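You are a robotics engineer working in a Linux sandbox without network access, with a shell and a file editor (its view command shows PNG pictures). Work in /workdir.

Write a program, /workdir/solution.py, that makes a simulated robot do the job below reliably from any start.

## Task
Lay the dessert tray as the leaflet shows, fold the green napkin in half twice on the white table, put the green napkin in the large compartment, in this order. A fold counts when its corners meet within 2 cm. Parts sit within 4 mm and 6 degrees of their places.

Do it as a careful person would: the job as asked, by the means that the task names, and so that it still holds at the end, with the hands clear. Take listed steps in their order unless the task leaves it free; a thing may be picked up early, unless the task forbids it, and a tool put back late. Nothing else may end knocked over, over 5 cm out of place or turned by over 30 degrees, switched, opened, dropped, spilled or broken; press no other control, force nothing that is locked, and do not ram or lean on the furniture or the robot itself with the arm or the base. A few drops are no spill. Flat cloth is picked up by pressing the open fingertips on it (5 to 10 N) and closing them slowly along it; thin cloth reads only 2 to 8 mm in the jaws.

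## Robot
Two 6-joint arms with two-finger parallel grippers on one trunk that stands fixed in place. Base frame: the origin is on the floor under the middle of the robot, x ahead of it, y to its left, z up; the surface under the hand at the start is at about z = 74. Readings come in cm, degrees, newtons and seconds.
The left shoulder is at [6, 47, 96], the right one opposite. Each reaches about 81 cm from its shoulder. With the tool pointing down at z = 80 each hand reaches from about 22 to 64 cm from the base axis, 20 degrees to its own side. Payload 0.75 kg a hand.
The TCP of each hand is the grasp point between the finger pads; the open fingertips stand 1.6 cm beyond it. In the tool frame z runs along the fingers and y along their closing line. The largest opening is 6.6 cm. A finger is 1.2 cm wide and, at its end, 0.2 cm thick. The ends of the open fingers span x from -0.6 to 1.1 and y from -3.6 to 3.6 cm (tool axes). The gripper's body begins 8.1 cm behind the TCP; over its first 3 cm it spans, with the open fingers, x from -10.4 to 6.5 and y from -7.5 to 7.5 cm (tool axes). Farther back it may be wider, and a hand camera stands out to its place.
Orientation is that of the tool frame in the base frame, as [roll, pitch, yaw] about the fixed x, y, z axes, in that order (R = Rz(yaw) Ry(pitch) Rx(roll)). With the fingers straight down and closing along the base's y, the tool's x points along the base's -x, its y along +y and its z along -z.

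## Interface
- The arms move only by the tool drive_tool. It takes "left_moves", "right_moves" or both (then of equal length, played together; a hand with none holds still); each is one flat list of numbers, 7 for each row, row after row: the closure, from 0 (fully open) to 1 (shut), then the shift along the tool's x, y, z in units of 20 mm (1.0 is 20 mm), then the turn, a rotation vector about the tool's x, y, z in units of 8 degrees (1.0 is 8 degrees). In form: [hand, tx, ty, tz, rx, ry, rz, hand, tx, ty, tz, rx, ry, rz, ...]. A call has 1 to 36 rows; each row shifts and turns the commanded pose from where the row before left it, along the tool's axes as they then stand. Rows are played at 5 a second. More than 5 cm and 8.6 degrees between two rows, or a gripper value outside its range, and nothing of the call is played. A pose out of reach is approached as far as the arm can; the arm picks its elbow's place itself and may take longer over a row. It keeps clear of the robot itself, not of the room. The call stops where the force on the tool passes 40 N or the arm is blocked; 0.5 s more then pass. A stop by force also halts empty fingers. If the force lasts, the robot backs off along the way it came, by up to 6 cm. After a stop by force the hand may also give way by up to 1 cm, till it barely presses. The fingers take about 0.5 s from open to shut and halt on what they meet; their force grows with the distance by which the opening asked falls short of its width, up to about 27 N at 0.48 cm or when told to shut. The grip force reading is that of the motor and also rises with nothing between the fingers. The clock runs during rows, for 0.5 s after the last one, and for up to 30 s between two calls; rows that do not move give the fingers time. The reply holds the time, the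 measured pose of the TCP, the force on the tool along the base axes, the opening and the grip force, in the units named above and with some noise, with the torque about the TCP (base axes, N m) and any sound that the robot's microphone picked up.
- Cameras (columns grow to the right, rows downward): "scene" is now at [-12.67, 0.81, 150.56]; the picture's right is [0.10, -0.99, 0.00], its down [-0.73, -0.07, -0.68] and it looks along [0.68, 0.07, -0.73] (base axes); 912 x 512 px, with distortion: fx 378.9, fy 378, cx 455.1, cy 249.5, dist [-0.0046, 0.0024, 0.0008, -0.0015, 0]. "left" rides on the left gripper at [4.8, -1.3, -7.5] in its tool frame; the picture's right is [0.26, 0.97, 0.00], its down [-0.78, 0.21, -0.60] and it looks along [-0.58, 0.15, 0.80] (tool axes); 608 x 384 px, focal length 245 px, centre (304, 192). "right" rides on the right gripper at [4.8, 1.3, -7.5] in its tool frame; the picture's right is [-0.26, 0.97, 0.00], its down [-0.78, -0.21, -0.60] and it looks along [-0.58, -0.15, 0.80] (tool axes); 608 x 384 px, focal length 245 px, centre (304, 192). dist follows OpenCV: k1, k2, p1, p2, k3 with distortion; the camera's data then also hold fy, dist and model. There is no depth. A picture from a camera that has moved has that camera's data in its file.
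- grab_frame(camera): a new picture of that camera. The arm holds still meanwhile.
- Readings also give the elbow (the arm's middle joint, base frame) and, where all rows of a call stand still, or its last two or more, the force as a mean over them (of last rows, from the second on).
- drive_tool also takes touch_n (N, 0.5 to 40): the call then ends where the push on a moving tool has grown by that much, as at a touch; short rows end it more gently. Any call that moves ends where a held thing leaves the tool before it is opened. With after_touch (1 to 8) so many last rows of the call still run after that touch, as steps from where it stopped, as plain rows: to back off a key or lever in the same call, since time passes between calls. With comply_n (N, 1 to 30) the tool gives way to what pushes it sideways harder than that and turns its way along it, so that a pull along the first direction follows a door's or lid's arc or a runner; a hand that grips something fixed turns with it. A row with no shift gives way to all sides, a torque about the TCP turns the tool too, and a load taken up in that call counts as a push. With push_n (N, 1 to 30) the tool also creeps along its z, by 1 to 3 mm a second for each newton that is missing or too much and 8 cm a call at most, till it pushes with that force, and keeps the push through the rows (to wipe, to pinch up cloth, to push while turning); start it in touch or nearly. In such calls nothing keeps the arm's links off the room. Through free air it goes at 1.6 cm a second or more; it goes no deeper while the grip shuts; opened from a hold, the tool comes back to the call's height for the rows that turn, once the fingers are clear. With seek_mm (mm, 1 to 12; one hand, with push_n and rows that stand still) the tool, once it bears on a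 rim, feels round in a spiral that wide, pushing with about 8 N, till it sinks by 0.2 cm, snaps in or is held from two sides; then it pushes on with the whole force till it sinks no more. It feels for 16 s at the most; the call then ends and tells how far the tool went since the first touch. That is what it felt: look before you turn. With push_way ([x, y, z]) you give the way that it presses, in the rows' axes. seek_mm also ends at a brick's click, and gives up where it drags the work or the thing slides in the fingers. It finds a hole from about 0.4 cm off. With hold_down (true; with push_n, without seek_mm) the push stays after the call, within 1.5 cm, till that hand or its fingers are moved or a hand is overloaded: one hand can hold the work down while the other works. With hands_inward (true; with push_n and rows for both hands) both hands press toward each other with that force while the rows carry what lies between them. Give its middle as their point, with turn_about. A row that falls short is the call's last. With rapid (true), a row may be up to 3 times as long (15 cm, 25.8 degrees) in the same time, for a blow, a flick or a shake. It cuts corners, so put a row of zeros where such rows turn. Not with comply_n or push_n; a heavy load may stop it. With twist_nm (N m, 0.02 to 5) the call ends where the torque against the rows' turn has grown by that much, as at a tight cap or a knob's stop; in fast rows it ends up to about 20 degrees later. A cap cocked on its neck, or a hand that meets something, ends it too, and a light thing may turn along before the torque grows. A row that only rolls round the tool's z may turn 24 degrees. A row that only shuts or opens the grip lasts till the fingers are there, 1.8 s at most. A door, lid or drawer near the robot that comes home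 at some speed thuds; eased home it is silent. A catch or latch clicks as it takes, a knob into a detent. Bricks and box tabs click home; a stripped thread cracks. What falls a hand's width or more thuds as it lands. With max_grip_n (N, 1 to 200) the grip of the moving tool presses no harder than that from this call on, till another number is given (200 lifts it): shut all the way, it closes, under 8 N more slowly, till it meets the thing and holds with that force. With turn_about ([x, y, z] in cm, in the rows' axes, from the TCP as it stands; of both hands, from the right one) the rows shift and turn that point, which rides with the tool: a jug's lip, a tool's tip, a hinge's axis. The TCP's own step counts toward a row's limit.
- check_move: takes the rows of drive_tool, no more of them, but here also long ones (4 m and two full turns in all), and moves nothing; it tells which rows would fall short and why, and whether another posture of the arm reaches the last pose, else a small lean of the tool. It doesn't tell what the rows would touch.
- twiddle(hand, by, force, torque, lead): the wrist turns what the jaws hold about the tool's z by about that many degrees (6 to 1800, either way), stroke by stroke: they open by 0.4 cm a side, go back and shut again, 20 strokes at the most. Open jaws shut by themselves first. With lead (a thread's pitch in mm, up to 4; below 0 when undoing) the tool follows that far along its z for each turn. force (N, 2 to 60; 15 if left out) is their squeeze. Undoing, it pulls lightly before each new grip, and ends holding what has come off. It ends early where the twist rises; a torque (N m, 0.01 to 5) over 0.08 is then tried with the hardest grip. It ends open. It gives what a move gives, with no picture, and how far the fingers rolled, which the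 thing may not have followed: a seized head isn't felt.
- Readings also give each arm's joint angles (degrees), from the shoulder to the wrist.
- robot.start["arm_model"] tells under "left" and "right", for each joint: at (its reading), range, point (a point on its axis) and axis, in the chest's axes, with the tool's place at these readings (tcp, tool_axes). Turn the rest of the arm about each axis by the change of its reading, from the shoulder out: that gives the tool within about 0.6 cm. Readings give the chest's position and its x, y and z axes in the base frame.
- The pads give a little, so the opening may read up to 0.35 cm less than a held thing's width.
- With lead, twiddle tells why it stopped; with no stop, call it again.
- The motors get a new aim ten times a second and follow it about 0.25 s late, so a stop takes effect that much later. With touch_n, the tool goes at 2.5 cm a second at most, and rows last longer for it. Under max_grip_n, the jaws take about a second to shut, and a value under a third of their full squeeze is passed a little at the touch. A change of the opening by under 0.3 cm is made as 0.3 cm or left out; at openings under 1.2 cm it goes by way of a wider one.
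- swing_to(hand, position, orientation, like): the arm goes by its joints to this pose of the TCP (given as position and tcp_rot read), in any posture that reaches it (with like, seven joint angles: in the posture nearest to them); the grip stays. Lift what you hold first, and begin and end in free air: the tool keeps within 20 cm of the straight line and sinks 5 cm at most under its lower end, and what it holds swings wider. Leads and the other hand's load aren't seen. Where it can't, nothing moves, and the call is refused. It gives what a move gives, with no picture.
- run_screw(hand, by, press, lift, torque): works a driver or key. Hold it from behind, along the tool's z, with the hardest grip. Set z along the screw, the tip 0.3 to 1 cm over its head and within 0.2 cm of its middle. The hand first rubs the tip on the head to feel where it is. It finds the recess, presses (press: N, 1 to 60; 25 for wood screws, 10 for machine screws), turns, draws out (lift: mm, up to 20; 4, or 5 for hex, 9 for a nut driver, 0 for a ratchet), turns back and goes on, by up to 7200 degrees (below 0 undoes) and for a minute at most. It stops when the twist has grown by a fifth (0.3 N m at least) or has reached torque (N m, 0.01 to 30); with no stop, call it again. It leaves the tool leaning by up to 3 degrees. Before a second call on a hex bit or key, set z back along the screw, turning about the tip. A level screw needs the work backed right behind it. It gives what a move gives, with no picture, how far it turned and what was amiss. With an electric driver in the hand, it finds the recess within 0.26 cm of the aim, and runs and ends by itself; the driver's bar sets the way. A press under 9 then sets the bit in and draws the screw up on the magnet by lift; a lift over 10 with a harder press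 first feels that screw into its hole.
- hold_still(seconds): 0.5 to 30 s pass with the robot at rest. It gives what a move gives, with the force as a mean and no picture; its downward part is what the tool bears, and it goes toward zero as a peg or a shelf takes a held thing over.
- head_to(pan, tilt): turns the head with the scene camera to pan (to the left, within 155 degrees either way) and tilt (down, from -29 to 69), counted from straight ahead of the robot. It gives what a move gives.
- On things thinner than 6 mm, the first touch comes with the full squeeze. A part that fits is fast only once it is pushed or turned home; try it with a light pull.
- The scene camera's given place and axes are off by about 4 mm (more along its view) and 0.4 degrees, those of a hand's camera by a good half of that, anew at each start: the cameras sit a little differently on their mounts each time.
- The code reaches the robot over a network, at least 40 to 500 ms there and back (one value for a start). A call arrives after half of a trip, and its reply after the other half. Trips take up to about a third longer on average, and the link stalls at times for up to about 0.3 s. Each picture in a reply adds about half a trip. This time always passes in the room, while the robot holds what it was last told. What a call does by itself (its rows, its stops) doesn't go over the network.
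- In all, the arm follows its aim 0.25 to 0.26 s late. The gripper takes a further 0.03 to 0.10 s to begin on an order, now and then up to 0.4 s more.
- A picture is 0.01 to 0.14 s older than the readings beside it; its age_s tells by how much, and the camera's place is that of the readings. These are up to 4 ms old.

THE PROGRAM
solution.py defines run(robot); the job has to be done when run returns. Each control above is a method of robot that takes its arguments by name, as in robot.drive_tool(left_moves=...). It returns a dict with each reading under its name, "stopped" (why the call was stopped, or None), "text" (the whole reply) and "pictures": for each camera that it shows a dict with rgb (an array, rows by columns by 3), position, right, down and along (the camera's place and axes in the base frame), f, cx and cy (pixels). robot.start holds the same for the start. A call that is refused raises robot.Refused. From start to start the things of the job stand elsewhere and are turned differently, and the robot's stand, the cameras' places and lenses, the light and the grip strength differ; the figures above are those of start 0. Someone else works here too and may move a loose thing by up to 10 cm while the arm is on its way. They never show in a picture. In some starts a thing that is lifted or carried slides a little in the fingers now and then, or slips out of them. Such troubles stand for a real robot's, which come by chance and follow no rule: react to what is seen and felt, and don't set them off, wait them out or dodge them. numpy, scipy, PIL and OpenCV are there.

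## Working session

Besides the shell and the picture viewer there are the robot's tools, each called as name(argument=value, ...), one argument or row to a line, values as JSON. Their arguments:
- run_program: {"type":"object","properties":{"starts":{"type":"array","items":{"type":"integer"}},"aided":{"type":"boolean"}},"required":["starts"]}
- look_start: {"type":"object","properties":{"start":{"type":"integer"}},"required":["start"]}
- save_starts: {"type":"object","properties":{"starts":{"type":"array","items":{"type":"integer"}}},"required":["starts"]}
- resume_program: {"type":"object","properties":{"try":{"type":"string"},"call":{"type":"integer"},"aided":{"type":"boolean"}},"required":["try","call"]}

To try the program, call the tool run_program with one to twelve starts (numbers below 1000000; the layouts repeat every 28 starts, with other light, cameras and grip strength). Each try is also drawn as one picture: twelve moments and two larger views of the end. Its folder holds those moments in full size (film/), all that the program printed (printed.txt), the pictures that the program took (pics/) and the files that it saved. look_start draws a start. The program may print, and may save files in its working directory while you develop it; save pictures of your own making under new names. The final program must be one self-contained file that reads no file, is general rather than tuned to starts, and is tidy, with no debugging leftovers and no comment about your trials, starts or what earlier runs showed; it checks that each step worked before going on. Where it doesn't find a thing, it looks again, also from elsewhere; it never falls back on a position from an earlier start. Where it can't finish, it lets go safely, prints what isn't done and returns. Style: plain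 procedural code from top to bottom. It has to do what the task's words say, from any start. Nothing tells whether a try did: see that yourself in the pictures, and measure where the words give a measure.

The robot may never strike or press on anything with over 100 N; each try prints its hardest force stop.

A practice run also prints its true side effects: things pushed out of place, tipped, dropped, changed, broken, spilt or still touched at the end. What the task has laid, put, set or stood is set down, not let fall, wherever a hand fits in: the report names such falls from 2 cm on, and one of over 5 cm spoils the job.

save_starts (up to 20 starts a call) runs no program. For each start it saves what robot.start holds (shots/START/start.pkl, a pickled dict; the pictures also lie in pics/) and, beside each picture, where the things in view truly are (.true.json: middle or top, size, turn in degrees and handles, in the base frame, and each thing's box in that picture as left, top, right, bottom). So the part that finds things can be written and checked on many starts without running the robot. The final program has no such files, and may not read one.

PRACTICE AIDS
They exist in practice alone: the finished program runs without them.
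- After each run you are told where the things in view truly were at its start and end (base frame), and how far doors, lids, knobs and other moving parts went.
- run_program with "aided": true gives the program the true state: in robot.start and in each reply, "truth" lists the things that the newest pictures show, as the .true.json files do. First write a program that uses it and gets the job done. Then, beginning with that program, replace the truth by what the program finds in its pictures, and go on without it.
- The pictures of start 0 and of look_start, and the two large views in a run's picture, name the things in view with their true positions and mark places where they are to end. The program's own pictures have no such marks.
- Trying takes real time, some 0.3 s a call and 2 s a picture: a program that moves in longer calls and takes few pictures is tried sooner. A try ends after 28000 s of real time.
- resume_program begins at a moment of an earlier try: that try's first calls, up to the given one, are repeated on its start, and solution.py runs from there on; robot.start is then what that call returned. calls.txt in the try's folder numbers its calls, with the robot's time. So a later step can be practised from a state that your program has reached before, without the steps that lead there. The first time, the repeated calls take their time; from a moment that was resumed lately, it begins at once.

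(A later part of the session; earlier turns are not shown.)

```bash
cd /workdir/dev; cat p3_parts.py
```

```text
# ---------------------------------------------------------------- the parts

def turned(*profile):
    """Points on a round body with the given (radius, height) profile."""
    return np.array([rot_z(a) @ [r, 0, z] for r, z in profile for a in range(0, 360, 10)])


def lip(radius, angles, spout=0.4):
    """Points on the jug's lip, which is drawn out to a spout toward its x."""
    return np.array([rot_z(a) @ [radius + spout * np.exp(-(wrap(a) / 19.5) ** 2), 0, 5] for a in angles])


HANDLE = np.array([[u, s * v, z] for u in (-6.0, 0.6) for s in (-1, 1)
                   for v, z in ((0.4, 0.0), (0.57, 0.17), (0.57, 0.73), (0.4, 0.9))])

NAPKIN, TRAY, GLASS, CHERRY, JUG, LID, MACARON, SPOON = (
    "green napkin", "dessert tray", "mousse glass", "cherry", "cream jug", "jug lid", "macaron", "small spoon")

# In the leaflet's order. pieces: convex bodies that together make up the coloured outline (for the glass, the
# mousse's top and the rim through which it is seen); place: where the foot goes, on the tray or on another
# part; hold: the point that the fingers take, where the part is so wide; bite: how far the tips pass it.
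PARTS = {
    GLASS: dict(hue=(8, 33), radius=2.8, height=6.4, pieces=[turned((2.53, 5.35)), turned((2.62, 6.4))],
                on=TRAY, place=(-7.0, RING_ROW, TRAY_FLOOR), hold=(0, 0, 4.8), wide=5.6, bite=1.3, squeeze=22),
    CHERRY: dict(hue=(33, 58), radius=1.15, height=2.0,
                 pieces=[turned((0.7, 0), (1.02, 0.4), (1.17, 1), (1.02, 1.6), (0.6, 2))],
                 on=GLASS, place=(0, 0, 5.5), hold=(0, 0, 1.0), wide=2.3, bite=0.55, squeeze=8),
    JUG: dict(hue=(171, 205), radius=2.1, height=5.0,
              pieces=[turned((1.9, 0), (2.1, 1.5), (2.1, 2.6), (1.75, 4.2)),
                      np.vstack([turned((1.75, 4.2)), lip(1.9, range(0, 360, 6))])],
              on=TRAY, place=(0.5, RING_ROW, TRAY_FLOOR), hold=(0, 0, 2.4), wide=4.2, bite=1.0, squeeze=20),
    LID: dict(hue=(171, 205), radius=1.9, height=2.7,
              pieces=[turned((1.9, 0.7), (1.9, 0.9), (0.6, 1.3)), turned((1.3, 0), (1.4, 0.7)),
                      turned((0.55, 1.3), (0.75, 2.3), (0.45, 2.7))],
              on=JUG, place=(0, 0, 4.2), hold=(0, 0, 2.25), wide=1.5, bite=0.6, squeeze=14),
    MACARON: dict(hue=(58, 95), radius=1.7, height=2.0,
                  pieces=[turned((1.3, 0), (1.7, 0.4), (1.7, 1.55), (1.2, 1.95))],
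                  on=TRAY, place=(7.4, RING_ROW, TRAY_FLOOR), hold=(0, 0, 1.25), wide=3.4, bite=0.6, squeeze=8),
    SPOON: dict(hue=(145, 172), radius=1.2, height=1.1, pieces=[HANDLE],
                on=TRAY, place=(0.0, -15.0, TRAY_FLOOR), hold=(-2.2, 0, 0.55), wide=1.2, bite=0.4, squeeze=20),
}


def colour_mask(pic, name, leeway=0, vivid=0.25, sheen=0):
    """The pixels that have the part's hue, which a sheen may shift."""
    low, high = np.add(PARTS[name]["hue"], sheen)
    return ((pic["hue"] > low - leeway) & (pic["hue"] < high + leeway) & (pic["vivid"] > vivid)
            & (pic["green"] < 0.02) & (pic["fingers"] == 0))


def standing(place, yaw=0.0):
    """The pose of an upright part whose foot is at that place."""
    return np.array(place, float), rot_z(yaw)


def hulls(pic, name, pose):
    """Each piece's outline in the picture: its pixels and the points of the part that they show."""
    found = []
    for piece in PARTS[name]["pieces"]:
        pixels = project(pic, pose[0] + piece @ pose[1].T).astype(np.float32)
        order = cv2.convexHull(pixels, returnPoints=False).ravel()
        found.append((pixels[order], piece[order]))
    return found


def silhouette(pic, name, pose):
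    masks = [cv2.fillConvexPoly(np.zeros(pic["light"].shape, np.uint8), np.int32(np.round(pixels * 8)), 1, shift=3)
             for pixels, _ in hulls(pic, name, pose)]
    return np.min(masks, 0) if name == GLASS else np.max(masks, 0)


def match_part(pic, name, pose, reach):
    """Points on the part's outline, the pixels and normals at which they are seen, and how many are in view."""
    outlines, points, normals = hulls(pic, name, pose), [], []
    inward = -1 if name == GLASS else 1
    for pixels, piece in outlines[1:] if name == JUG else outlines:
        pixels, piece = np.vstack([pixels, pixels[0]]), np.vstack([piece, piece[0]])
        run = np.diff(pixels, axis=0)
        length = np.r_[0, np.cumsum(norm(run) + 1e-6)]
        for t in np.linspace(0, length[-1], 48, endpoint=False):
            k = np.searchsorted(length, t, "right") - 1
            share = (t - length[k]) / (length[k + 1] - length[k])
            pixel = (pixels[k] + share * run[k]).tolist()
            if all(inward * cv2.pointPolygonTest(other, pixel, True) < 0.1 for other, _ in outlines):
                points.append(piece[k] + share * (piece[k + 1] - piece[k]))
                normals.append([run[k, 1], -run[k, 0]])
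    if name == JUG:                             # its glazed belly mirrors the ground, but its mouth stands out
        angles = heading(pose[1].T @ (pic["eye"][0] - pose[0])) + np.arange(-70, 71, 7)
        mouth, along = lip(1.58, angles), unit(lip(1.58, angles + 1) - lip(1.58, angles - 1)) @ pose[1].T
        points += list(mouth)
        normals += list(across(pic, pose[0] + mouth @ pose[1].T, along, np.cross(UP, along))[1])
    points, normals = np.array(points), unit(np.array(normals, float))
    pixels, n = project(pic, pose[0] + points @ pose[1].T), normals[:, None]
    in_view = sample(pic["fingers"], pixels + 3 * normals, 1) == 0
    mask = colour_mask(pic, name, 10, 0.15).astype(np.float32)
    tint = pic["rosy"] if name in (CHERRY, MACARON) else -pic["warm"]
    if name == GLASS:
        hue = np.median(wrap(sample(pic["hue"], (pixels + pixels.mean(0)) / 2)))
        tint = mask = colour_mask(pic, name, sheen=np.clip(hue - 22, 0, 24)).astype(np.float32)
    elif name != JUG:                           # highlights and the macaron's filling are no part of the outline
        size = int(min(0.4 * pic["lens"][0, 0] / norm(pose[0] - pic["eye"][0]), 12))
        tint = cv2.morphologyEx(tint, cv2.MORPH_CLOSE, np.ones((2 * size + 1,) * 2))

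    def response(q):
        step = norm(np.stack([sample(c, q + n) - sample(c, q - n) for c in np.moveaxis(pic["rgb"], 2, 0)], -1))
        fading = np.clip((sample(tint, q - 2.5 * n) - sample(tint, q + 2.5 * n)) / 0.15 - 0.5, 0, 1)
        fading *= sample(mask, q - 2.5 * n) * (1 - 0.8 * (name == SPOON) * sample(mask, q + 3.5 * n))
        return step * fading * (sample(pic["fingers"], q + 3 * n, 1) == 0)

    pixels, ok = snap(pixels, normals, reach, response, 0.012)
    return (points[ok], pixels[ok], normals[ok]), max(in_view.sum(), 12)


def fit_part(pics, name, pose, spread, reaches=(1.0, 0.5, 0.3, 0.15), axes=np.eye(3)):
    """Fit a part's outline; it may shift and turn by spread along and about the axes. Also tells how well."""
    middle = np.array(PARTS[name]["hold"], float)
    centre = pose[0] + pose[1] @ middle
    scale = pics[0]["lens"][0, 0] / norm(centre - pics[0]["eye"][0])
    x, spread = np.zeros(6), np.maximum(spread, 1e-3)

    def pose_of(x):
        R = rot_vec(axes @ x[3:]) @ pose[1]
        return centre + axes @ x[:3] - R @ middle, R

    for reach in np.maximum(np.array(reaches) * scale, 2.5):
        matches = [match_part(pic, name, pose_of(x), reach) for pic in pics]

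        def residuals(x):
            p, R = pose_of(x)
            off = [misfit(pic, pic["eye"], p + points @ R.T, pixels, normals)
                   for pic, ((points, pixels, normals), _) in zip(pics, matches)]
            return np.r_[tamed(np.concatenate(off), reach / 4) / 2, x / spread]

        fit = least_squares(residuals, x, x_scale=spread, max_nfev=15)
        x = fit.x
    return pose_of(x), np.sum(abs(fit.fun[:-6]) < reach / 6) / sum(expected for _, expected in matches)


def on_table(name):
    """How far a part that stands on a level may be from where it is thought to be."""
    return [1.0, 1.0, 0.1, 0, 0, 10.0 if name == SPOON else 0]


def bowl_contrast(pic, pose):
    """How much the strip beyond the spoon's handle differs from the ground to both sides of it."""
    def strip(v):
        points = [(u, v * (1 if u < 2.6 else 2), 0.6) for u in np.linspace(1.0, 5.6, 30)]
        return sample(pic["light"], project(pic, pose[0] + points @ pose[1].T), np.nan)

    left, right = strip(0.9), strip(-0.9)
    middle = np.array([strip(v) for v in np.linspace(-0.55, 0.55, 9)])
    differs = np.maximum(np.minimum(left, right) - middle, middle - np.maximum(left, right)).max(0)
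    return np.mean(np.clip(np.nan_to_num(differs), 0, 0.15))


def find_spout(pic, pose):
    """The jug's pose, turned to where its blue lip leaves the circle; None if that is not clearly seen."""
    angles = np.arange(-20, 21, 4)

    def band(spout):
        points = np.array([lip(radius, angles, spout) for radius in (1.45, 1.74, 2.03)])
        pixels = project(pic, pose[0] + np.array([points @ (pose[1] @ rot_z(a)).T for a in range(360)]))
        blue = np.where(sample(pic["fingers"], pixels, 1) > 0, np.nan, np.clip(-sample(pic["warm"], pixels), 0, 0.7))
        return 2 * blue[:, 1] - blue[:, 0] - blue[:, 2]

    gain = np.nan_to_num(band(0.4) - band(0)).mean(1)
    steep = unit(pic["eye"][0] - pose[0] - 5 * UP)[2] > 0.62
    return (pose[0], pose[1] @ rot_z(gain.argmax())) if steep and gain.max() > 0.12 else None


def search_part(pic, name, mask):
    """The pose at which the part's silhouette fits the mask best, and the fit from 0 to 1."""
    labels, _ = ndimage.label(mask)
    middle = np.vstack(PARTS[name]["pieces"]).mean(0)
    best = 0.0, None
    for k, box in enumerate(ndimage.find_objects(labels), 1):
        rows, columns = np.nonzero(labels[box] == k)
        pixel = np.array([columns.mean() + box[1].start, rows.mean() + box[0].start])
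        centre = on_level(pic, pixel, TABLE + middle[2])
        if len(rows) < 20 or norm(centre[:2] - [50, 0]) > 75:
            continue
        for yaw in range(0, 180, 10) if name == SPOON else [0]:
            shape = silhouette(pic, name, standing(centre - rot_z(yaw) @ middle, yaw))
            x, y, w, h = cv2.boundingRect(shape)
            rim = max(2, int(0.2 * np.sqrt(shape.sum())))
            inner = np.pad(shape[y:y + h, x:x + w], rim)
            band = ndimage.binary_dilation(inner, iterations=rim) - inner.astype(float)
            kernel = inner / max(inner.sum(), 1) - 0.8 * band / max(band.sum(), 1)
            anchor = np.clip(np.round(pixel).astype(int) - [x, y] + rim, 0, np.array(kernel.shape[::-1]) - 1)
            scores = cv2.filter2D((labels[box] == k).astype(float), -1, kernel, anchor=anchor.tolist(),
                                  borderType=cv2.BORDER_CONSTANT)
            if scores.max() > best[0]:
                row, column = np.unravel_index(scores.argmax(), scores.shape)
                found = on_level(pic, [column + box[1].start, row + box[0].start], TABLE + middle[2])
                best = scores.max(), standing(found - rot_z(yaw) @ middle, yaw)
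    if best[1] is None:
        return None, 0.0
    pose, _ = fit_part([pic], name, best[1], np.multiply(on_table(name), [1, 1, 0, 1, 1, 1]), (0.6, 0.3))
    if name == SPOON:
        other = pose[0] + 2 * pose[1] @ at(middle, 0), pose[1] @ rot_z(180)
        pose = max(pose, other, key=lambda pose: bowl_contrast(pic, pose))
    return pose, best[0]


# ---------------------------------------------------------------- the table as a whole

# The leaflet's drawings, the three dark ones first, from the middle of its lower edge.
DRAWINGS = np.array([(0, 13.4, 22.8), (0, -0.3, 5.7), (0, -13.2, 5.3), (0, -2.5, 22.4), (0, -16, 22.1),
                     (0, 12.7, 13.8), (0, -0.4, 13.7), (0, -11.7, 14.1), (0, 12.2, 5.8)])


def pixel_grid(pic):
    return np.stack(np.meshgrid(*map(np.arange, pic["light"].shape[::-1])), -1)


def find_table_edge(pic):
    """The x at which the table's top begins."""
    light = from_above(pic, pic["light"], TABLE)[:88, (MAP_XY[0, :, 1] > -10) & (MAP_XY[0, :, 1] < 45)]
    rise = np.median(light[2:] - light[:-2], axis=1)
    steep = np.flatnonzero(rise > min(0.05, rise.max() / 2))
    return MAP_XY[steep[-1], 0, 0]


def find_leaflet(pic):
    """The middle and heading of the leaflet's lower edge, from the pattern of its brown drawings."""
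    ink = np.clip(pic["warm"], 0, 0.8) - np.log(pic["light"] + 0.06) * (pic["warm"] > 0.2)
    size = pic["lens"][0, 0] / 110
    spots = cv2.GaussianBlur(ink, (0, 0), 1.5 * size) - cv2.GaussianBlur(ink, (0, 0), 5 * size)
    feet = np.stack(np.mgrid[48:88:0.5, -30:50:0.5, TABLE:TABLE + 1], -1).reshape(-1, 1, 3)
    best = 0.2, None
    for facing in range(-24, 25):
        seen = sample(spots, project(pic, feet + DRAWINGS @ (rot_z(facing) @ rot_y(28)).T))
        scores = seen[:, :3].min(1) / 2 + seen.mean(1)
        if scores.max() > best[0]:
            best = scores.max(), at(feet[scores.argmax(), 0], facing)
    return best[1]


def before_leaflet(points):
    """How far points lie in front of the leaflet's lower edge or to its side."""
    local = (points[..., :2] - S["leaflet"][:2]) @ rot_z(S["leaflet"][2])[:2, :2]
    return np.maximum(-local[..., 0], abs(local[..., 1]) - 21 - 0.3 * np.maximum(local[..., 0], 0))


def on_tray(place):
    return (abs(in_tray(place)[:2]) < TRAY_HALF).all()


def level(name, place):
    """The height of the part's foot when it stands at that place."""
    ground, under = TABLE + TRAY_FLOOR * on_tray(place), S["parts"].get(PARTS[name]["on"])
    return ground + (PARTS[name]["place"][2] if under and norm(under[0][:2] - place[:2]) < 1.8 else 0)


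def find_parts(pic, names):
    """Search a picture for these parts, on the table or lying loose in the tray."""
    ground = on_level(pic, pixel_grid(pic), TABLE + 2)
    free = (before_leaflet(ground) > -2) & (ground[..., 0] > S["edge"] - 3) & (abs(ground[..., 1]) < 66)
    free &= ground[..., 0] < S["edge"] + 60
    for name, pose in S["parts"].items():
        if name not in names:
            free &= cv2.dilate(silhouette(pic, name, pose), np.ones((5, 5))) == 0
    found = {}
    for name in sorted(names, key=lambda name: -PARTS[name]["height"]):
        masks = [ndimage.binary_closing(colour_mask(pic, name, 2, sheen=sheen) & free, np.ones((3, 3)),
                                        5 if name == JUG else 1) for sheen in ((0, 9, 20) if name == GLASS else (0,))]
        pose, score = max((search_part(pic, name, ndimage.binary_fill_holes(mask)) for mask in masks),
                          key=lambda result: result[1])
        if score > 0.5:
            ray = (pic["eye"][0] - pose[0]) / (pic["eye"][0][2] - TABLE)
            feet = [pose[0] + z * ray for z in (TRAY_FLOOR + PARTS[name]["place"][2], TRAY_FLOOR)]
            found[name] = next((p for p in feet if abs(level(name, p) - p[2]) < 0.1), pose[0]), pose[1]
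            free &= cv2.dilate(silhouette(pic, name, pose), np.ones((3, 3))) == 0
    return found


# ---------------------------------------------------------------- calibration

def adjust(pics, sightings):
    """Find the errors of arms and cameras, and the places of things, that explain all that was seen.

    A sighting is a picture's number, a thing's name and the thing's matches in that picture.
    """
    own = {hand: [pic for pic in pics if pic["camera"] == hand] for hand in SIDE}
    fingers = {hand: match_fingers(own[hand]) for hand in SIDE if own[hand]}
    things = {TRAY: standing(at(S["tray"], TABLE), S["tray"][2]), **S["parts"]}
    spread = np.r_[[0.5] * 3, [0.4] * 3, ARM_ERRORS, ARM_ERRORS, [3.0] * 3 * len(things)]

    def unpack(x):
        poses = {name: (p + at(move, 0), rot_z(move[2]) @ R if name in (TRAY, SPOON) else R)
                 for (name, (p, R)), move in zip(things.items(), x[44:].reshape(-1, 3))}
        return {"scene": x[:6], "left": x[6:25], "right": x[25:44]}, poses

    def residuals(x):
        (error, poses), rows = unpack(x), [x / spread]
        views = [eye(pic, error[pic["camera"]]) for pic in pics]
        for k, name, (points, pixels, normals) in sightings:
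            off = misfit(pics[k], views[k], poses[name][0] + points @ poses[name][1].T, pixels, normals)
            rows.append(tamed(off, scale) * (0.8 if name == TRAY else 0.4))
        for hand, edges in fingers.items():
            rows.append(tamed(misfit(own[hand][0], mount(hand, error[hand]), *edges), scale))
        return np.concatenate(rows)

    x = np.r_[S["error"]["scene"], S["error"]["left"], S["error"]["right"], np.zeros(3 * len(things))]
    for scale in (10.0, 3.0, 1.0):
        x = least_squares(residuals, x, x_scale=spread, max_nfev=8).x
    S["error"], S["parts"] = unpack(x)
    p, R = S["parts"].pop(TRAY)
    S["tray"] = np.r_[p[:2], heading(R[:, 0])]
    for pic in pics:
        pic["eye"] = eye(pic, S["error"][pic["camera"]])


def calibrate(pics):
    """Calibrate both arms and all cameras on pictures of the tray, the first from the scene camera."""
    matches = [fit_tray(pics[0], S["tray"], (2.5,), (0.1, 0.1))[2]] + [sight_tray(pic) for pic in pics[1:]]
    adjust(pics, [(k, TRAY, m) for k, m in enumerate(matches) if len(m[0]) > 60])
    S["edge"], S["leaflet"] = find_table_edge(pics[0]), find_leaflet(pics[0])
    S["parts"] = find_parts(pics[0], PARTS)
    sightings = []
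    for k, pic in enumerate(pics):
        sightings.append((k, TRAY, match_tray(pic, pic["eye"], S["tray"], 3)))
        for name, pose in S["parts"].items():
            if sample(pic["fingers"], project(pic, pose[0][None]), 1)[0] == 0:
                seen, fit = fit_part([pic], name, pose, on_table(name), (1.2, 0.4))
                if fit > 0.6:
                    sightings.append((k, name, match_part(pic, name, seen, 2.5)[0]))
    adjust(pics, sightings)


def begin(robot):
    S.clear()
    S.update(robot=robot, reply=robot.start, mount={}, lead={}, closure={}, parts={}, error={"scene": np.zeros(6)},
             white={camera: np.float32([180, 180, 180]) for camera in ("scene", *SIDE)})
    for hand in SIDE:
        S["lead"][hand], S["closure"][hand], S["error"][hand] = np.zeros(6), 0.0, NO_ERROR
        (p, R), shot = tcp(hand), robot.start["pictures"][hand]
        S["mount"][hand] = R.T @ (np.array(shot["position"]) - p), R.T @ given_axes(shot)
```

```bash
cd /workdir/dev; cat p4_lay.py; cat x1.py; cat x3.py
```

```text
# ---------------------------------------------------------------- room for the hands

class Unfinished(Exception):
    """A step of the job that could not be done."""


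def disc(radius):
    return cv2.getStructuringElement(cv2.MORPH_ELLIPSE, (2 * int(round(radius / CELL)) + 1,) * 2)


def on_map(layer, points):
    cells = np.clip(np.round((points[..., :2] - MAP_ORIGIN) / CELL), 0, np.array(MAP_XY.shape[:2]) - 1).astype(int)
    return layer[cells[..., 0], cells[..., 1]]


def spine(name, pose):
    """The points round which a part's radius sweeps its footprint."""
    return pose[0] + np.outer(np.arange(-5, 6) if name == SPOON else [0], pose[1][:, 0])


def relief(without=None):
    """A map of how high things stand."""
    local = in_tray(np.dstack([MAP_XY, MAP_XY[..., 0]]))[..., :2]
    inside = (TRAY_HALF - abs(local)).min(-1)
    top = np.where((inside > 0.9) & (abs(local[..., 1] + 3.8) > 0.4), TRAY_FLOOR, 2.0) * (inside > 0)
    for name, pose in S["parts"].items():
        for point in spine(name, pose) if name != without else []:
            covered = norm(MAP_XY - point[:2]) < PARTS[name]["radius"]
            top[covered] = np.maximum(top[covered], point[2] + PARTS[name]["height"] - TABLE)
            if name == GLASS:
                top[norm(MAP_XY - point[:2]) < 2.55] -= 1.05
    if without != NAPKIN:
        top = np.maximum(top, np.minimum(1.5 * CELL * ndimage.distance_transform_edt(S["napkin"]), 6))
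    local = (MAP_XY - S["leaflet"][:2]) @ rot_z(S["leaflet"][2])[:2, :2]
    top = np.maximum(top, np.clip(1.9 * (local[..., 0] + 1.5), 0, 27) * (abs(local[..., 1]) < 22))
    return np.float32(TABLE + np.where(MAP_XY[..., 0] < 19, 10, top))


def hand_points(opening):
    """Points on the fingers, the camera and the gripper's body (tool frame); the fingertips come first."""
    points = []
    for back in (0, 1, 2, 3, 4.5, 6, 8):
        thick, broad = min(0.2 + 0.43 * back, 2.3), min(0.5 + 0.28 * back, 2.4)
        points += [(0.25 + x, s * (opening / 2 + y), TIP - back)
                   for x in (-broad, 0, broad) for y in (0, thick) for s in (-1, 1)]
    points += [(x, y, -7.2) for x in (3.5, 6.5) for y in (-3, 0, 3)]
    points += [(x, y, -8.1) for x in (-3, 0, 3) for y in np.linspace(-7.5, 7.5, 7)]
    points += [(x, y, z) for x in (-10.4, -7, 4) for y in (-3, 0, 3) for z in (-8.1, -12, -16)]
    return np.array(points)


def within_reach(hand, p, R):
    """The pose, drawn back as far as the arm's length and the leaflet demand."""
    for _ in range(40):
        body = p + hand_points(OPENING) @ R.T
        if inverse(hand, p, R)[2] < 42:
            p = p - 0.5 * unit(at(p - 20 * R[:, 2] - shoulder(hand), 0))
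        elif (before_leaflet(body) + 0.5 * np.minimum(body[:, 2] - TABLE, 30)).min() < 2.5:
            p = p - [0.5, 0, 0]
        else:
            break
    return p, R


def travel(goals, over=TABLE + 12):
    """Take empty hands to their poses above all that stands on the table; the other hand makes way."""
    park(*[hand for hand in SIDE if hand not in goals])
    routes = {}
    for hand, (p, R) in goals.items():
        p0, R0 = tcp(hand)
        height = over if norm(p - p0) > 2 or norm(turn_of(R0.T @ R)) > 10 else 0
        routes[hand] = [within_reach(hand, at(q, max(q[2], height)), Q) if height else (q, Q)
                        for q, Q in [(p0, R0)] + way(hand, p, R)] + [(p, R)]
    for _ in range(3):
        if not move(routes, step=3.5, rest=1):
            return
        routes = {hand: way(hand, *routes[hand][-2]) + routes[hand][-1:] for hand in routes}
    raise Unfinished("an arm is blocked")


# ---------------------------------------------------------------- looking round

def napkin_mask(pic):
    mask = ndimage.binary_closing((pic["green"] > 0.1) & (pic["fingers"] == 0), iterations=3)
    labels, count = ndimage.label(mask)
    if count == 0:
        return mask
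    return ndimage.binary_fill_holes(labels == 1 + np.bincount(labels.ravel())[1:].argmax())


def overview(pan=0.0):
    """A scene picture with both hands out of the way."""
    park(*SIDE)
    if S.get("pan") != pan:
        S["pan"], S["reply"] = pan, S["robot"].head_to(pan=pan, tilt=50)
    return look("scene")


def move_tray(tray):
    """Note the tray's new place, to which what stands on it has gone along."""
    for name, (p, R) in S["parts"].items():
        if on_tray(p):
            S["parts"][name] = from_tray(in_tray(p), tray), rot_z(tray[2] - S["tray"][2]) @ R
    S["tray"] = tray


def take_stock(names, pan=0.0):
    """Find the tray, the napkin and these parts anew with the scene camera; returns the parts that were seen."""
    pic = overview(pan)
    tray, leaflet = find_tray(pic), find_leaflet(pic)
    if tray is not None and norm(from_tray(TRAY_POINTS, tray) - from_tray(TRAY_POINTS)).max() > 1:
        move_tray(tray)
    if leaflet is not None:
        S["leaflet"] = leaflet
    S["napkin"] = from_above(pic, napkin_mask(pic), TABLE + 0.5) > 0.5
    found = find_parts(pic, names)
    S["parts"].update(found)
    S["spout seen"] = False
    return found


def viewpoint(hand, target, R, distance):
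    """The TCP's place from which the hand's camera sees the target just above the fingertips."""
    return target - R @ (S["mount"][hand][0] + distance * np.array([-0.4, 0.11 * SIDE[hand], 0.91]))


def survey():
    """Find the tray, calibrate the robot on views of it, and find the other things."""
    for pan in (0.0, -15.0, -30.0, 15.0):
        pics = [overview(pan)]
        S["tray"], S["leaflet"] = find_tray(pics[0]), find_leaflet(pics[0])
        if S["tray"] is not None and S["leaflet"] is not None:
            break
    else:
        raise Unfinished("the tray or the leaflet is nowhere to be seen")
    middle = from_tray([0, -6, 1])
    views, out = [], bearing("right", middle)
    for roll, lean, distance in ((140, 0, 26), (70, 15, 26), (0, 0, 30), (0, 25, 28), (-70, 0, 26), (-140, 20, 26)):
        turns = [tool_axes(out + roll, lean + more, out) for more in (0, 15, 30)]
        views.append(("right", [(viewpoint("right", middle, R, distance), R) for R in turns]))
    for place, lean, roll in (((45, 30, 100), 30, 0), ((36, 3, 92), 0, 0), ((42, -3, 92), 35, 0),
                              ((40, -2, 96), 35, 50), ((32, -8, 96), 35, -50), ((32, -8, 96), 40, -110)):
        toward = heading(middle - place)
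        views.append(("left", [(np.array(place, float), tool_axes(toward + roll, lean, toward))]))
    for hand, poses in views:
        for p, R in [pose for pose in poses if ease(hand, *pose) > 2][:1]:
            travel({hand: within_reach(hand, p, R)})
            pics.append(look(hand))
    calibrate(pics)
    S["napkin"] = from_above(pics[0], napkin_mask(pics[0]), TABLE + 0.5) > 0.5


# ---------------------------------------------------------------- choosing grasps

TURNS = np.arange(0, 360, 15)                   # of the hand about the upright, counted from the part's heading
LEANS = (-40, -30, -20, -10, 0, 10, 20, 30, 40, 45, 50, 55, 60)
ROLLS = (0, -8, 8, -16, 16, -24, 24)            # of the spoon about its handle, to reach farther
MARGINS = ((0.0, 1000), (0.5, 6), (1.0, 2), (2.0, 0.7))     # what it costs to pass a thing closer than that


def rolled(pose, roll):
    """The pose tipped onto the edge of the spoon's handle."""
    edge = np.array([0, -0.5 * np.sign(roll), 0])
    return pose[0] + pose[1] @ (edge - rot_x(roll) @ edge), pose[1] @ rot_x(roll)


def grasp_pose(name, pose, lean, turn):
    R = pose[1] @ tool_axes(turn, lean)
    return pose[0] + pose[1] @ PARTS[name]["hold"] - R @ [0.3, 0, TIP - PARTS[name]["bite"]], R


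def jaw_gap(name, in_place):
    """How far the jaws open round the part; among its neighbours on the tray there is less room."""
    return min(PARTS[name]["wide"] + (0.8 if in_place else 1.8), OPENING)


def grasp_costs(name, pose, reliefs, in_place=False):
    """How awkward each grasp of the part is, by hand, lean, turn and roll; 1000 and more cannot be done."""
    points = hand_points(jaw_gap(name, in_place))
    back = TIP - points[:, 2]
    costs = np.full((2, len(LEANS), len(TURNS), len(ROLLS) if name == SPOON else 1), 1000.0)
    for i, j, r in np.ndindex(costs.shape[1:]):
        lean, turn = LEANS[i], TURNS[j]
        if name == SPOON and turn % 180:
            continue
        p, R = grasp_pose(name, rolled(pose, ROLLS[r]), lean, turn)
        body = p + points @ R.T
        cost = (lean / 25) ** 2 + 0.5 * (lean < 0) + (ROLLS[r] / 6) ** 2
        cost += in_place * (lean / (17 if lean > 0 and name not in (MACARON, SPOON) else 23)) ** 4
        cost += sum(price for (margin, price), top in zip(MARGINS, reliefs)
                    if (body[:, 2] + 0.3 - (margin + 0.6) * np.minimum(back / 8, 1) < on_map(top, body)).any())
        if name == JUG and abs(lean) < 40:
            cost += np.interp(abs(wrap(turn)), (0, 30, 45, 60, 120, 135, 180), (0, 0.2, 1, 1000, 1000, 4, 3))
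        for k, hand in enumerate(SIDE):
            spare = ease(hand, p, R) if norm(p - shoulder(hand)) < 82 else -1
            if spare > 0:
                costs[k, i, j, r] = cost + 4 * np.exp(-spare / 10)
    return costs


def free_spots(name):
    """Places on the table with room for the part, and a map of how much room there is."""
    room = CELL * ndimage.distance_transform_edt((relief(without=name) == TABLE) & (MAP_XY[..., 0] > S["edge"] + 1))
    spots = [at(spot, TABLE) for spot in MAP_XY[48:150:16, 200:380:16].reshape(-1, 2)
             if on_map(room, spot) > (7 if name == SPOON else PARTS[name]["radius"] + 2)]
    return sorted(spots, key=lambda spot: norm(spot[:2] - [32, -4])), room


def plan_move(name, target):
    """The hand, the grasp and where to set the part down: at the target, or where it can be taken better."""
    top, pose = relief(without=name), S["parts"][name]
    reliefs = [cv2.dilate(top, disc(margin)) for margin, _ in MARGINS]
    in_place = norm(pose[0] - target[0]) < 1.5

    def pair(take, put, goal):
        """The cheapest way from one of the grasps take to one of the grasps put, with the same hand and lean."""
        costs = take.min(3)[..., None] + put.min(3)[..., None, :]
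        if name in (JUG, SPOON):
            costs = costs + 1000 * (1 - np.eye(len(TURNS)))
        k, i, j, end = np.unravel_index(costs.argmin(), costs.shape)
        goal = rolled((goal[0], goal[1] @ rot_z(TURNS[end] - TURNS[j])), ROLLS[put[k, i, end].argmin()])
        return costs.min(), list(SIDE)[k], (LEANS[i], TURNS[j], ROLLS[take[k, i, j].argmin()]), goal

    take, put = grasp_costs(name, pose, reliefs, in_place), grasp_costs(name, target, reliefs, True)
    best = pair(take, put, target)
    spots, room = free_spots(name)
    for spot in [spot for spot in spots if norm(spot - pose[0]) > 2][:12] if best[0] > 5 else []:
        there = grasp_costs(name, standing(spot - at(PARTS[name]["hold"], 0)), reliefs)
        for shift, yaw in enumerate(TURNS if name in (JUG, SPOON) else [0]):
            stop, costs = standing(spot - at(rot_z(yaw) @ PARTS[name]["hold"], 0), yaw), np.roll(there, -shift, 2)
            (first, *plan), second = pair(take, costs, stop), pair(costs, put, target)[0]
            if first + second + 5 < best[0] and on_map(room, spine(name, stop)).min() > 2.5:
                best = (first + second + 5, *plan)
    note("cost", best[0])
    if best[0] >= 1000:
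        raise Unfinished(f"no hand can bring the {name} to its place")
    return best[1:]


# ---------------------------------------------------------------- laying the tray

# Where the part is aimed (tool frame), try after try, till it sinks into its ring.
NUDGES = [(0, 0), (0.12, 0), (-0.12, 0), (0, 0.12), (0, -0.12)]


def look_by_tray(hand):
    """A hand's picture whose viewpoint is taken from the tray in it; None if the tray is not where it was."""
    pic = look(hand)
    hidden = pic["fingers"].copy()
    for name, pose in S["parts"].items():
        wall = turned((PARTS[name]["radius"] + 0.1, 0), (PARTS[name]["radius"] + 0.1, PARTS[name]["height"]))
        pixels = project(pic, (spine(name, pose)[:, None] + wall @ pose[1].T).reshape(-1, 3))
        pixels = pixels[pixels[:, 0] > -1e4]
        if len(pixels):
            cv2.fillConvexPoly(hidden, cv2.convexHull(np.int32(pixels)), 1.0)
    tray, (place, axes), matches = fit_tray({**pic, "fingers": hidden}, S["tray"], (10, 6, 4, 3), (0.1, 0.25))
    expected = np.sum(sample(hidden, project(pic, from_tray(TRAY_POINTS[TRAY_KINDS > 0])), 1) == 0)
    place = (place - at(tray, TABLE)) @ rot_z(tray[2])
    note("matches", len(matches[0]), int(expected), from_tray(place) - pic["eye"][0])
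    if len(matches[0]) < max(10, 0.4 * expected):
        return None
    if norm(from_tray(place) - pic["eye"][0]) > 0.35:
        move_tray(tray)
    pic["eye"] = from_tray(place), rot_z(S["tray"][2] - tray[2]) @ axes
    return pic


def tool_in(pic):
    """The tool's pose according to the picture's viewpoint."""
    offset, turn = mount(pic["camera"], S["error"][pic["camera"]])
    R = pic["eye"][1] @ turn.T
    return pic["eye"][0] - R @ offset, R


def turn_by_spout(pic, pose):
    """The jug's pose with the heading that the picture shows, if it shows it."""
    turned_pose = find_spout(pic, pose)
    if turned_pose is None:
        return pose
    S["spout seen"] = True
    return fit_part([pic], JUG, turned_pose, [0.2, 0.2, 0, 0, 0, 10], (0.3, 0.15))[0]


def locate(pic, name):
    """Measure a standing part in a hand's picture, searching for it if it has gone; tells whether it is seen."""
    p, R = S["parts"][name]
    pose, fit = max((fit_part([pic], name, (at(p, level(name, p)), R), on_table(name), (1.0, 0.5, 0.3, 0.15)[first:])
                     for first in (0, 1, 2)), key=lambda result: result[1])
    if fit < 0.5:
        for found in find_parts(pic, [name]).values():
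            found, better = fit_part([pic], name, found, on_table(name))
            if better > max(fit + 0.1, 0.5):
                pose, fit, S["spout seen"] = found, better, False
    note("locate", name, pose[0] - S["parts"][name][0], fit)
    if fit >= 0.35:
        S["parts"][name] = turn_by_spout(pic, pose) if name == JUG else pose
    return fit >= 0.35


def grip(hand, squeeze):
    set_jaws([hand], 0, max_grip_n=squeeze)
    drive({hand: [[1, 0, 0, 0, 0, 0, 0]] * 2})


def withdraw(hand, distance=8.0):
    p, R = tcp(hand)
    move({hand: [(p + 1.2 * UP - 0.6 * R[:, 2], R), within_reach(hand, p + UP - distance * R[:, 2], R)]},
         step=1.5, rest=1)


def pick(name, hand, lean, turn, roll):
    """Take the part with this grasp; tells whether it is held."""
    part, planned = PARTS[name], S["parts"][name]
    p, R = grasp_pose(name, rolled(planned, roll), lean, turn)
    travel({hand: within_reach(hand, p - 9 * R[:, 2], R)})
    set_jaws([hand], jaw_gap(name, on_tray(p)))
    for back in (part["height"] - part["hold"][2] + part["bite"] + 1.2, 0.8, None):
        if not locate(look(hand), name):
            S["lost"] = True
        now = S["parts"][name]
        if S.get("lost") or norm(now[0] - planned[0]) > 1.2 or norm(turn_of(now[1].T @ planned[1])) > 12:
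            withdraw(hand, 9 - (p - tcp(hand)[0]) @ R[:, 2])
            return False
        p, R = grasp_pose(name, rolled(now, roll), lean, turn)
        if back:
            move({hand: [(p - back * R[:, 2], R)]}, step=1.0, rest=1)
        settle(hand, p - (back if back and back > 1 else 0) * R[:, 2], within=0.12)
    note("grasp off", (tcp(hand)[0] - p) @ R)
    grip(hand, part["squeeze"])
    note("width", width(hand))
    if abs(width(hand) - part["wide"] + 0.15) > 0.55:
        set_jaws([hand], jaw_gap(name, on_tray(p)))
        withdraw(hand)
        return False
    (p, R), now = tcp(hand), rolled(now, roll)
    held = R.T @ (now[0] - p), tool_axes(turn, lean).T if name == SPOON else R.T @ now[1]
    S["held"] = held[0] - [0, (held[0] + held[1] @ part["hold"])[1], 0], held[1]
    return True


def holds(hand, name):
    return width(hand) > 0.55 * PARTS[name]["wide"]


def watch_held(hand, name, by_tray):
    """Measure how the part sits in the fingers; returns the tool's pose as the picture gives it, or None."""
    p, R = tcp(hand)
    S["parts"][name] = p + R @ S["held"][0], R @ S["held"][1]
    pic = look_by_tray(hand) if by_tray else look(hand)
    if pic is None:
        return None
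    p, R = tool_in(pic)
    if name == LID:                             # it has the jug's colour
        pic["fingers"] = np.maximum(pic["fingers"], cv2.dilate(silhouette(pic, JUG, S["parts"][JUG]), np.ones((5, 5))))
    pose, fit = fit_part([pic], name, (p + R @ S["held"][0], R @ S["held"][1]),
                         [0.3, 0.2, 0.1, 0, 1.0, 0], (0.8, 0.4, 0.2, 0.12), R)
    if name == JUG:
        pose = turn_by_spout(pic, pose)
    note("held", R.T @ (pose[0] - p) - S["held"][0], turn_of(R.T @ pose[1] @ S["held"][1].T), fit)
    if fit > 0.3:
        S["held"] = R.T @ (pose[0] - p), R.T @ pose[1]
    return p, R


def carrying_pose(goal, above):
    """The tool's pose that holds the part so far above the goal."""
    R = goal[1] @ S["held"][1].T
    return goal[0] + above * UP - R @ S["held"][0], R


def carry(hand, name, goal):
    """Bring the held part over its goal, no higher than what stands in the way demands."""
    top, (p0, R0) = cv2.dilate(relief(without=name), disc(1.5)), tcp(hand)
    foot = spine(name, S["held"])[:, None] + turned((0, 0), (PARTS[name]["radius"], 0))[::3] @ S["held"][1].T
    points = np.vstack([hand_points(width(hand)), foot.reshape(-1, 3)])
    p1, R1 = carrying_pose(goal, 2.2)
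    routes = []
    for detour in (0, -5, 5, -10, 10):
        aside = detour * unit(np.cross(p1 - p0, UP))
        route = [(p + aside * np.sin(np.pi * k / 24), R) for k, (p, R) in enumerate([(p0, R0)] + way(hand, p1, R1, 24))]
        heights = np.array([(on_map(top, p + points @ R.T) - points @ R[2]).max() + 1.6 for p, R in route])
        heights[[0, -1]] = np.maximum(heights[[0, -1]], [p0[2] + 1.6, p1[2]])
        heights = np.minimum(ndimage.maximum_filter1d(heights, 7), TABLE + 18)
        route = [(at(p, z), R) for (p, R), z in zip(route, heights)]
        if detour == 0 or min(ease(hand, *pose) for pose in route) > 0:
            routes.append((heights.mean() + 0.1 * abs(detour), [within_reach(hand, *pose) for pose in route[::2]]))
    route = min(routes, key=lambda route: route[0])[1]
    for leg in (route[:1], route[1:7], route[7:], [(p1, R1)]):
        if holds(hand, name):
            move({hand: leg}, step=2.0 if len(leg) > 1 else 1.0, rest=1)


def lower(hand, name, goal, nudge):
    """Let the held part down on the goal, steered by the hand's camera; tells whether it got all the way down."""
    for above in (1.5, 0.8, -0.05):
        seen = holds(hand, name) and watch_held(hand, name, on_tray(goal[0]))
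        if not seen and (above > 1 or not holds(hand, name)):
            S["lost"] = True
            return False
        p0, R0 = tcp(hand)
        p, R = seen or (p0, R0)
        aim = p0 + R0 @ R.T @ (goal[0] - p) + R0 @ at(nudge, 0), R0 @ R.T @ goal[1]
        note("put", p + R @ S["held"][0] - goal[0], turn_of(R @ S["held"][1] @ goal[1].T))
        if above > 1:
            follow({hand: [carrying_pose(aim, above)]}, rest=1, spread=4)
        elif above > 0:
            settle(hand, aim[0] + above * UP, -UP, S["held"][0], within=0.07, press=1.4)
        else:
            short = settle(hand, aim[0] + above * UP, -UP, S["held"][0], within=0.12)
    note("down", short)
    return short < 0.3


def put(name, hand, goal):
    """Set the held part down at the goal or, if it will not sink in there, on the table; tells which."""
    carry(hand, name, goal)
    for nudge in NUDGES:
        there = lower(hand, name, goal, nudge) or not on_tray(goal[0])
        if there or S.get("lost"):
            break
        move({hand: [(tcp(hand)[0] + 2.2 * UP, tcp(hand)[1])]}, step=1.0, rest=1)
    if not there and holds(hand, name):
        spots = [standing(spot, heading(goal[1][:, 0]) + bearing(hand, spot) - bearing(hand, goal[0]))
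                 for spot in free_spots(name)[0][:12]]
        goal = max(spots, key=lambda spot: ease(hand, *carrying_pose(spot, 0)))
        note("ASIDE")
        carry(hand, name, goal)
        lower(hand, name, goal, NUDGES[0])
    if not holds(hand, name):
        note("DROPPED")
        S["lost"] = True
    S["parts"][name], S["held"] = standing(goal[0], heading(goal[1][:, 0])), None
    set_jaws([hand], jaw_gap(name, on_tray(goal[0])))
    withdraw(hand)
    return there and not S.get("lost")


def place_of(name):
    """The pose that the leaflet gives the part, on the tray or on the part under it."""
    part = PARTS[name]
    foot = from_tray(part["place"]) if part["on"] == TRAY else S["parts"][part["on"]][0]
    if name == CHERRY:                          # the glass has some play in its ring
        foot = (foot + from_tray(PARTS[GLASS]["place"])) / 2
    return standing(at(foot, level(name, foot)), S["tray"][2])


def side_view(hands, name, away_from):
    """A hand and its pose from which its camera sees the part aslant, unhidden and from another side."""
    target, top = S["parts"][name][0] + PARTS[name]["height"] * UP, cv2.dilate(relief(without=name), disc(1.5))
    views = []
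    for hand, yaw, lean in itertools.product(hands, TURNS, (0, 15, 30)):
        R, ray = tool_axes(yaw, lean), tool_axes(yaw, 42)[:, 2]
        p = target - 21 * ray - R @ (S["mount"][hand][0] * [1, 0, 1])
        p[2] = max(p[2], TABLE + 11)
        sight, body = np.linspace(target - 7 * ray, target - 20 * ray, 14), p + hand_points(OPENING) @ R.T
        if ease(hand, p, R) > 0 and (body[:, 2] > on_map(top, body)).all():
            hidden = (sight[:, 2] - 2 < on_map(top, sight)).any()
            cost = 100 * hidden + abs(abs(wrap(yaw - away_from)) - 90) + 200 / (ease(hand, p, R) + 5)
            views.append((cost, hand, (p, R)))
    return min(views, key=lambda view: view[0])[1:] if views else (hands[0], tcp(hands[0]))


def sits_right(name, hand):
    """Look from two sides whether the part that the hand has just left sits level in its place."""
    set_jaws([hand], OPENING)
    first = look_by_tray(hand)
    if first is None or not locate(first, name):
        S["lost"] = True
        return False
    travel({hand: side_view([hand], name, heading(-tcp(hand)[1][:, 0]))[1]})
    pics = [pic for pic in (first, look_by_tray(hand)) if pic]
    (p, R), fit = fit_part(pics, name, S["parts"][name], [0.5, 0.5, 0.4, 0 if name == SPOON else 8, 8, 5 * (name in (JUG, SPOON))],
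                           (0.6, 0.3, 0.2, 0.15), S["parts"][name][1])
    foot, axes = place_of(name)
    top = np.multiply(PARTS[name]["hold"], UP)
    off, tilt = p + R @ top - top - foot, np.degrees(np.arccos(min(R[2, 2], 1)))
    yaw = heading(R[:, 0])
    S["parts"][name] = standing(foot + at(off, 0), yaw)
    note("sits", name, off, "tilt", tilt, "yaw", wrap(yaw - S["tray"][2]), "fit", fit, len(pics))
    return (norm(off[:2]) < (0.22 if name == CHERRY else 0.28)
            and (name in (CHERRY, SPOON) or off[2] < 0.35 and tilt < 6.5)
            and (name not in (JUG, SPOON) or abs(wrap(yaw - S["tray"][2])) < 3.5))


def lay(name, waiting):
    """Bring one part to its place, by way of a free spot on the table if one grasp cannot do it."""
    allowance, S["spout seen"] = np.zeros(3), False
    for attempt in range(12):
        if S.pop("lost", False) or name not in S["parts"]:
            take_stock(waiting)
        if name not in S["parts"]:
            continue
        if name == JUG and not S["spout seen"]:
            hand, pose = side_view(list(SIDE), JUG, 90 + 50 * attempt)
            set_jaws([hand], OPENING)
            travel({hand: pose})
            S["lost"] = not locate(look(hand), JUG)
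            continue
        foot, axes = place_of(name)
        hand, grasp, goal = plan_move(name, (foot + allowance, axes))
        note("PLAN", name, hand, np.array(grasp), goal[0])
        if pick(name, hand, *grasp) and put(name, hand, goal) and on_tray(goal[0]):
            if sits_right(name, hand):
                return
            if name in (CHERRY, MACARON, SPOON):    # nothing centres these, so aim off against the error seen
                allowance = np.clip(allowance + 0.6 * (place_of(name)[0] - S["parts"][name][0]), -0.3, 0.3)
    raise Unfinished(f"the {name} is not in its place")


def tray_handle():
    """The middle of the rim that faces the right shoulder, and the way out over it (tray frame)."""
    out = max(np.array([(1, 0, 0), (-1, 0, 0), (0, 1, 0), (0, -1, 0)]), key=lambda out: out @ in_tray(shoulder("right")))
    return out * at(TRAY_HALF - 0.4, 0) + 0.9 * UP, out


def tray_shortfall():
    """How far the tray has to come, and can come, for an upright hand to reach all its places."""
    out, others = tray_handle()[1], np.vstack([spine(name, pose) for name, pose in S["parts"].items()] + [UP])
    places = np.array([np.add(part["place"], part["hold"]) for part in PARTS.values() if part["on"] == TRAY])
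    for pull in range(13):
        farthest = norm((from_tray(places + pull * out) - shoulder("right"))[:, :2]).max()
        ahead = abs(in_tray(others) - (pull + 3) * out)[:, :2] < TRAY_HALF + 1.5
        if farthest < (57 if pull else 61) or ahead.all(1).any():
            break
    return pull


def slide_tray(distance):
    """Take the tray by its near rim and slide it along the table, toward the robot or back."""
    handle, out = tray_handle()
    for _ in range(4):
        p, yaw = from_tray(handle) + TIP * UP, S["tray"][2] + heading(out)
        R = max(tool_axes(yaw + 90), tool_axes(yaw - 90), key=lambda R: ease("right", p, R))
        travel({"right": (p + 6 * UP, R)})
        set_jaws(["right"], 3.5)
        if look_by_tray("right") is None or norm(from_tray(handle) + TIP * UP - p) > 0.8:
            take_stock([])
            continue
        move({"right": [(p + 0.8 * UP, R)]}, step=1.0, rest=1)
        settle("right", p, within=0.2)
        grip("right", 25)
        if width("right") > 0.2:
            move({"right": [(tcp("right")[0] + distance * rot_z(yaw)[:, 0] + 0.2 * UP, R)]}, step=0.5, rest=1)
        set_jaws(["right"], 3.5)
        withdraw("right")
        return take_stock([])
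def main(robot):
    S.update(robot=robot,reply=robot.start,error={h:np.zeros(12) for h in SIDE},lead={h:np.zeros(6) for h in SIDE},lag={h:JOINT_LAG.copy() for h in SIDE},closure={h:0. for h in SIDE})
    T=L.truth
    def look(c,tag): L.tag=tag;robot.grab_frame(camera=c)
    park('left','right');S['reply']=robot.head_to(pan=0,tilt=50);look('scene','s')
    def aim(h,c,R,d,ray=(-.40,-.11,.91)):
        m=np.array([1,-SIDE[h],1]);return c-R@((np.array([4.8,1.3,-7.5])+d*np.array(ray))*m)
    def goto(h,p,R,tag,over=None):
        if ease(h,p,R)<0: print('skip',tag,p);return
        w=way(h,p,R)
        if over: p0,R0=tcp(h);w=[(at(q,max(over,q[2])),Q) for q,Q in [(p0,R0)]+w]+[(p,R)]
        move({h:w},rest=1);e=tcp(h)[0]-p;n=L.n;settle({h:(p,R)});print(tag,p,e,L.n-n,tcp(h)[0]-p,S['lag'][h]);look(h,tag)
    t=T['dessert tray'];c=np.array(t['centre'])+rot_z(t['yaw'])@[0,-6,0]
    h='right';az=bearing(h,c)
    for dy,lean,d in [(0,0,30),(70,15,26),(140,0,26),(0,25,28),(-70,0,26),(-140,20,26)]:
        for l in (lean,lean+15,lean+30):
            R=tool_axes(az+dy,l,az);p=aim(h,c,R,d)
            if ease(h,p,R)>0 and (p[0]<52 or p[1]<-30): goto(h,p,R,'cal');break
    def parts(h):
        for n in ['mousse glass','cherry','cream jug','jug lid','macaron','small spoon']:
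            c=np.array(T[n]['centre']);az=bearing(h,c)
            if norm((c-shoulder(h))[:2])>62: continue
            for dy,lean,d,ray in [(0,0,17,(-.4,-.1,.91)),(40,10,22,(-.75,-.15,.64)),(-50,10,22,(-.75,-.15,.64))]:
                R=tool_axes(az+dy,lean,az);p=aim(h,c,R,d,ray);p[2]=max(p[2],83.5)
                if p[0]>27: goto(h,p,R,n)
    parts(h);park(h)
    h='left'
    for p,lean,roll in [([45,30,100],30,0),([36,3,95],0,0),([42,-3,95],35,0),([40,-2,98],35,50),([32,-8,98],35,-50),([32,-8,98],40,-110)]:
        p=np.array(p,float);y=heading(c-p);goto(h,p,tool_axes(y+roll,lean,y),'cal')
    parts(h)
    lf=T['dessert tray leaflet'];Z=rot_z(lf['yaw']+90);c0=at(lf['centre'],74)
    for h,items in(('left',[(13,13),(0,13),(0,4),(13,4)]),('right',[(-12.5,3)]*3)):
        park('left') if h=='right' else 0
        for k,(y,z) in enumerate(items):
            c=c0+Z@[-9.6+z*.53,y+k*.13,z];R=tool_axes(lf['yaw']+90-SIDE[h]*20,32);p=aim(h,c,R,13,(-.5,-.15,.85));p[2]=max(p[2],77.5)
            for b in range(12):
                if ease(h,p,R)<0: p=p-unit(at(p-shoulder(h),0))
            goto(h,p-[4,0,-6],R,'leaf0',88);goto(h,p,R,'leaf');move({h:[(p-[4,0,-6],R)]})
    park('right')
    h='left';goto(h,np.array([35,55,84.]),tool_axes(0),'f')
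    for o in (5.5,4,2.5,1.2,0): set_jaws([h],o);look(h,'f')
def main(robot):
    begin(robot);h='right'
    move({h:way(h,np.array([45,-30,86.]),tool_axes(0))},rest=2)
    def rep(tag,rows,n):
        o=[];q0=read_joints(h);p0=tcp(h)[0];J=[]
        for k in range(n):
            drive({h:rows});o.append(tcp(h)[0]-p0);J.append(read_joints(h)-q0)
        print(tag);print(np.round(np.array(o).T*100).astype(int))
        if tag in('null','tiny'): print(np.round(np.array(J).T*100).astype(int))
    Z=[0]*7
    rep('null',[Z,Z],12)
    rep('tiny',[[0,.002,0,0,0,0,0],[0,-.002,0,0,0,0,0]],12)
    rep('x+.05',[[0,-.025,0,0,0,0,0]],16)
    rep('x-.05',[[0,.025,0,0,0,0,0]],24)
    rep('y+.05',[[0,0,.025,0,0,0,0]],16)
    rep('y-.05',[[0,0,-.025,0,0,0,0]],16)
    rep('z-.1',[[0,0,0,.05,0,0,0]],20)
    rep('z-.4 4rows',[[0,0,0,.05,0,0,0]]*4,6)
```

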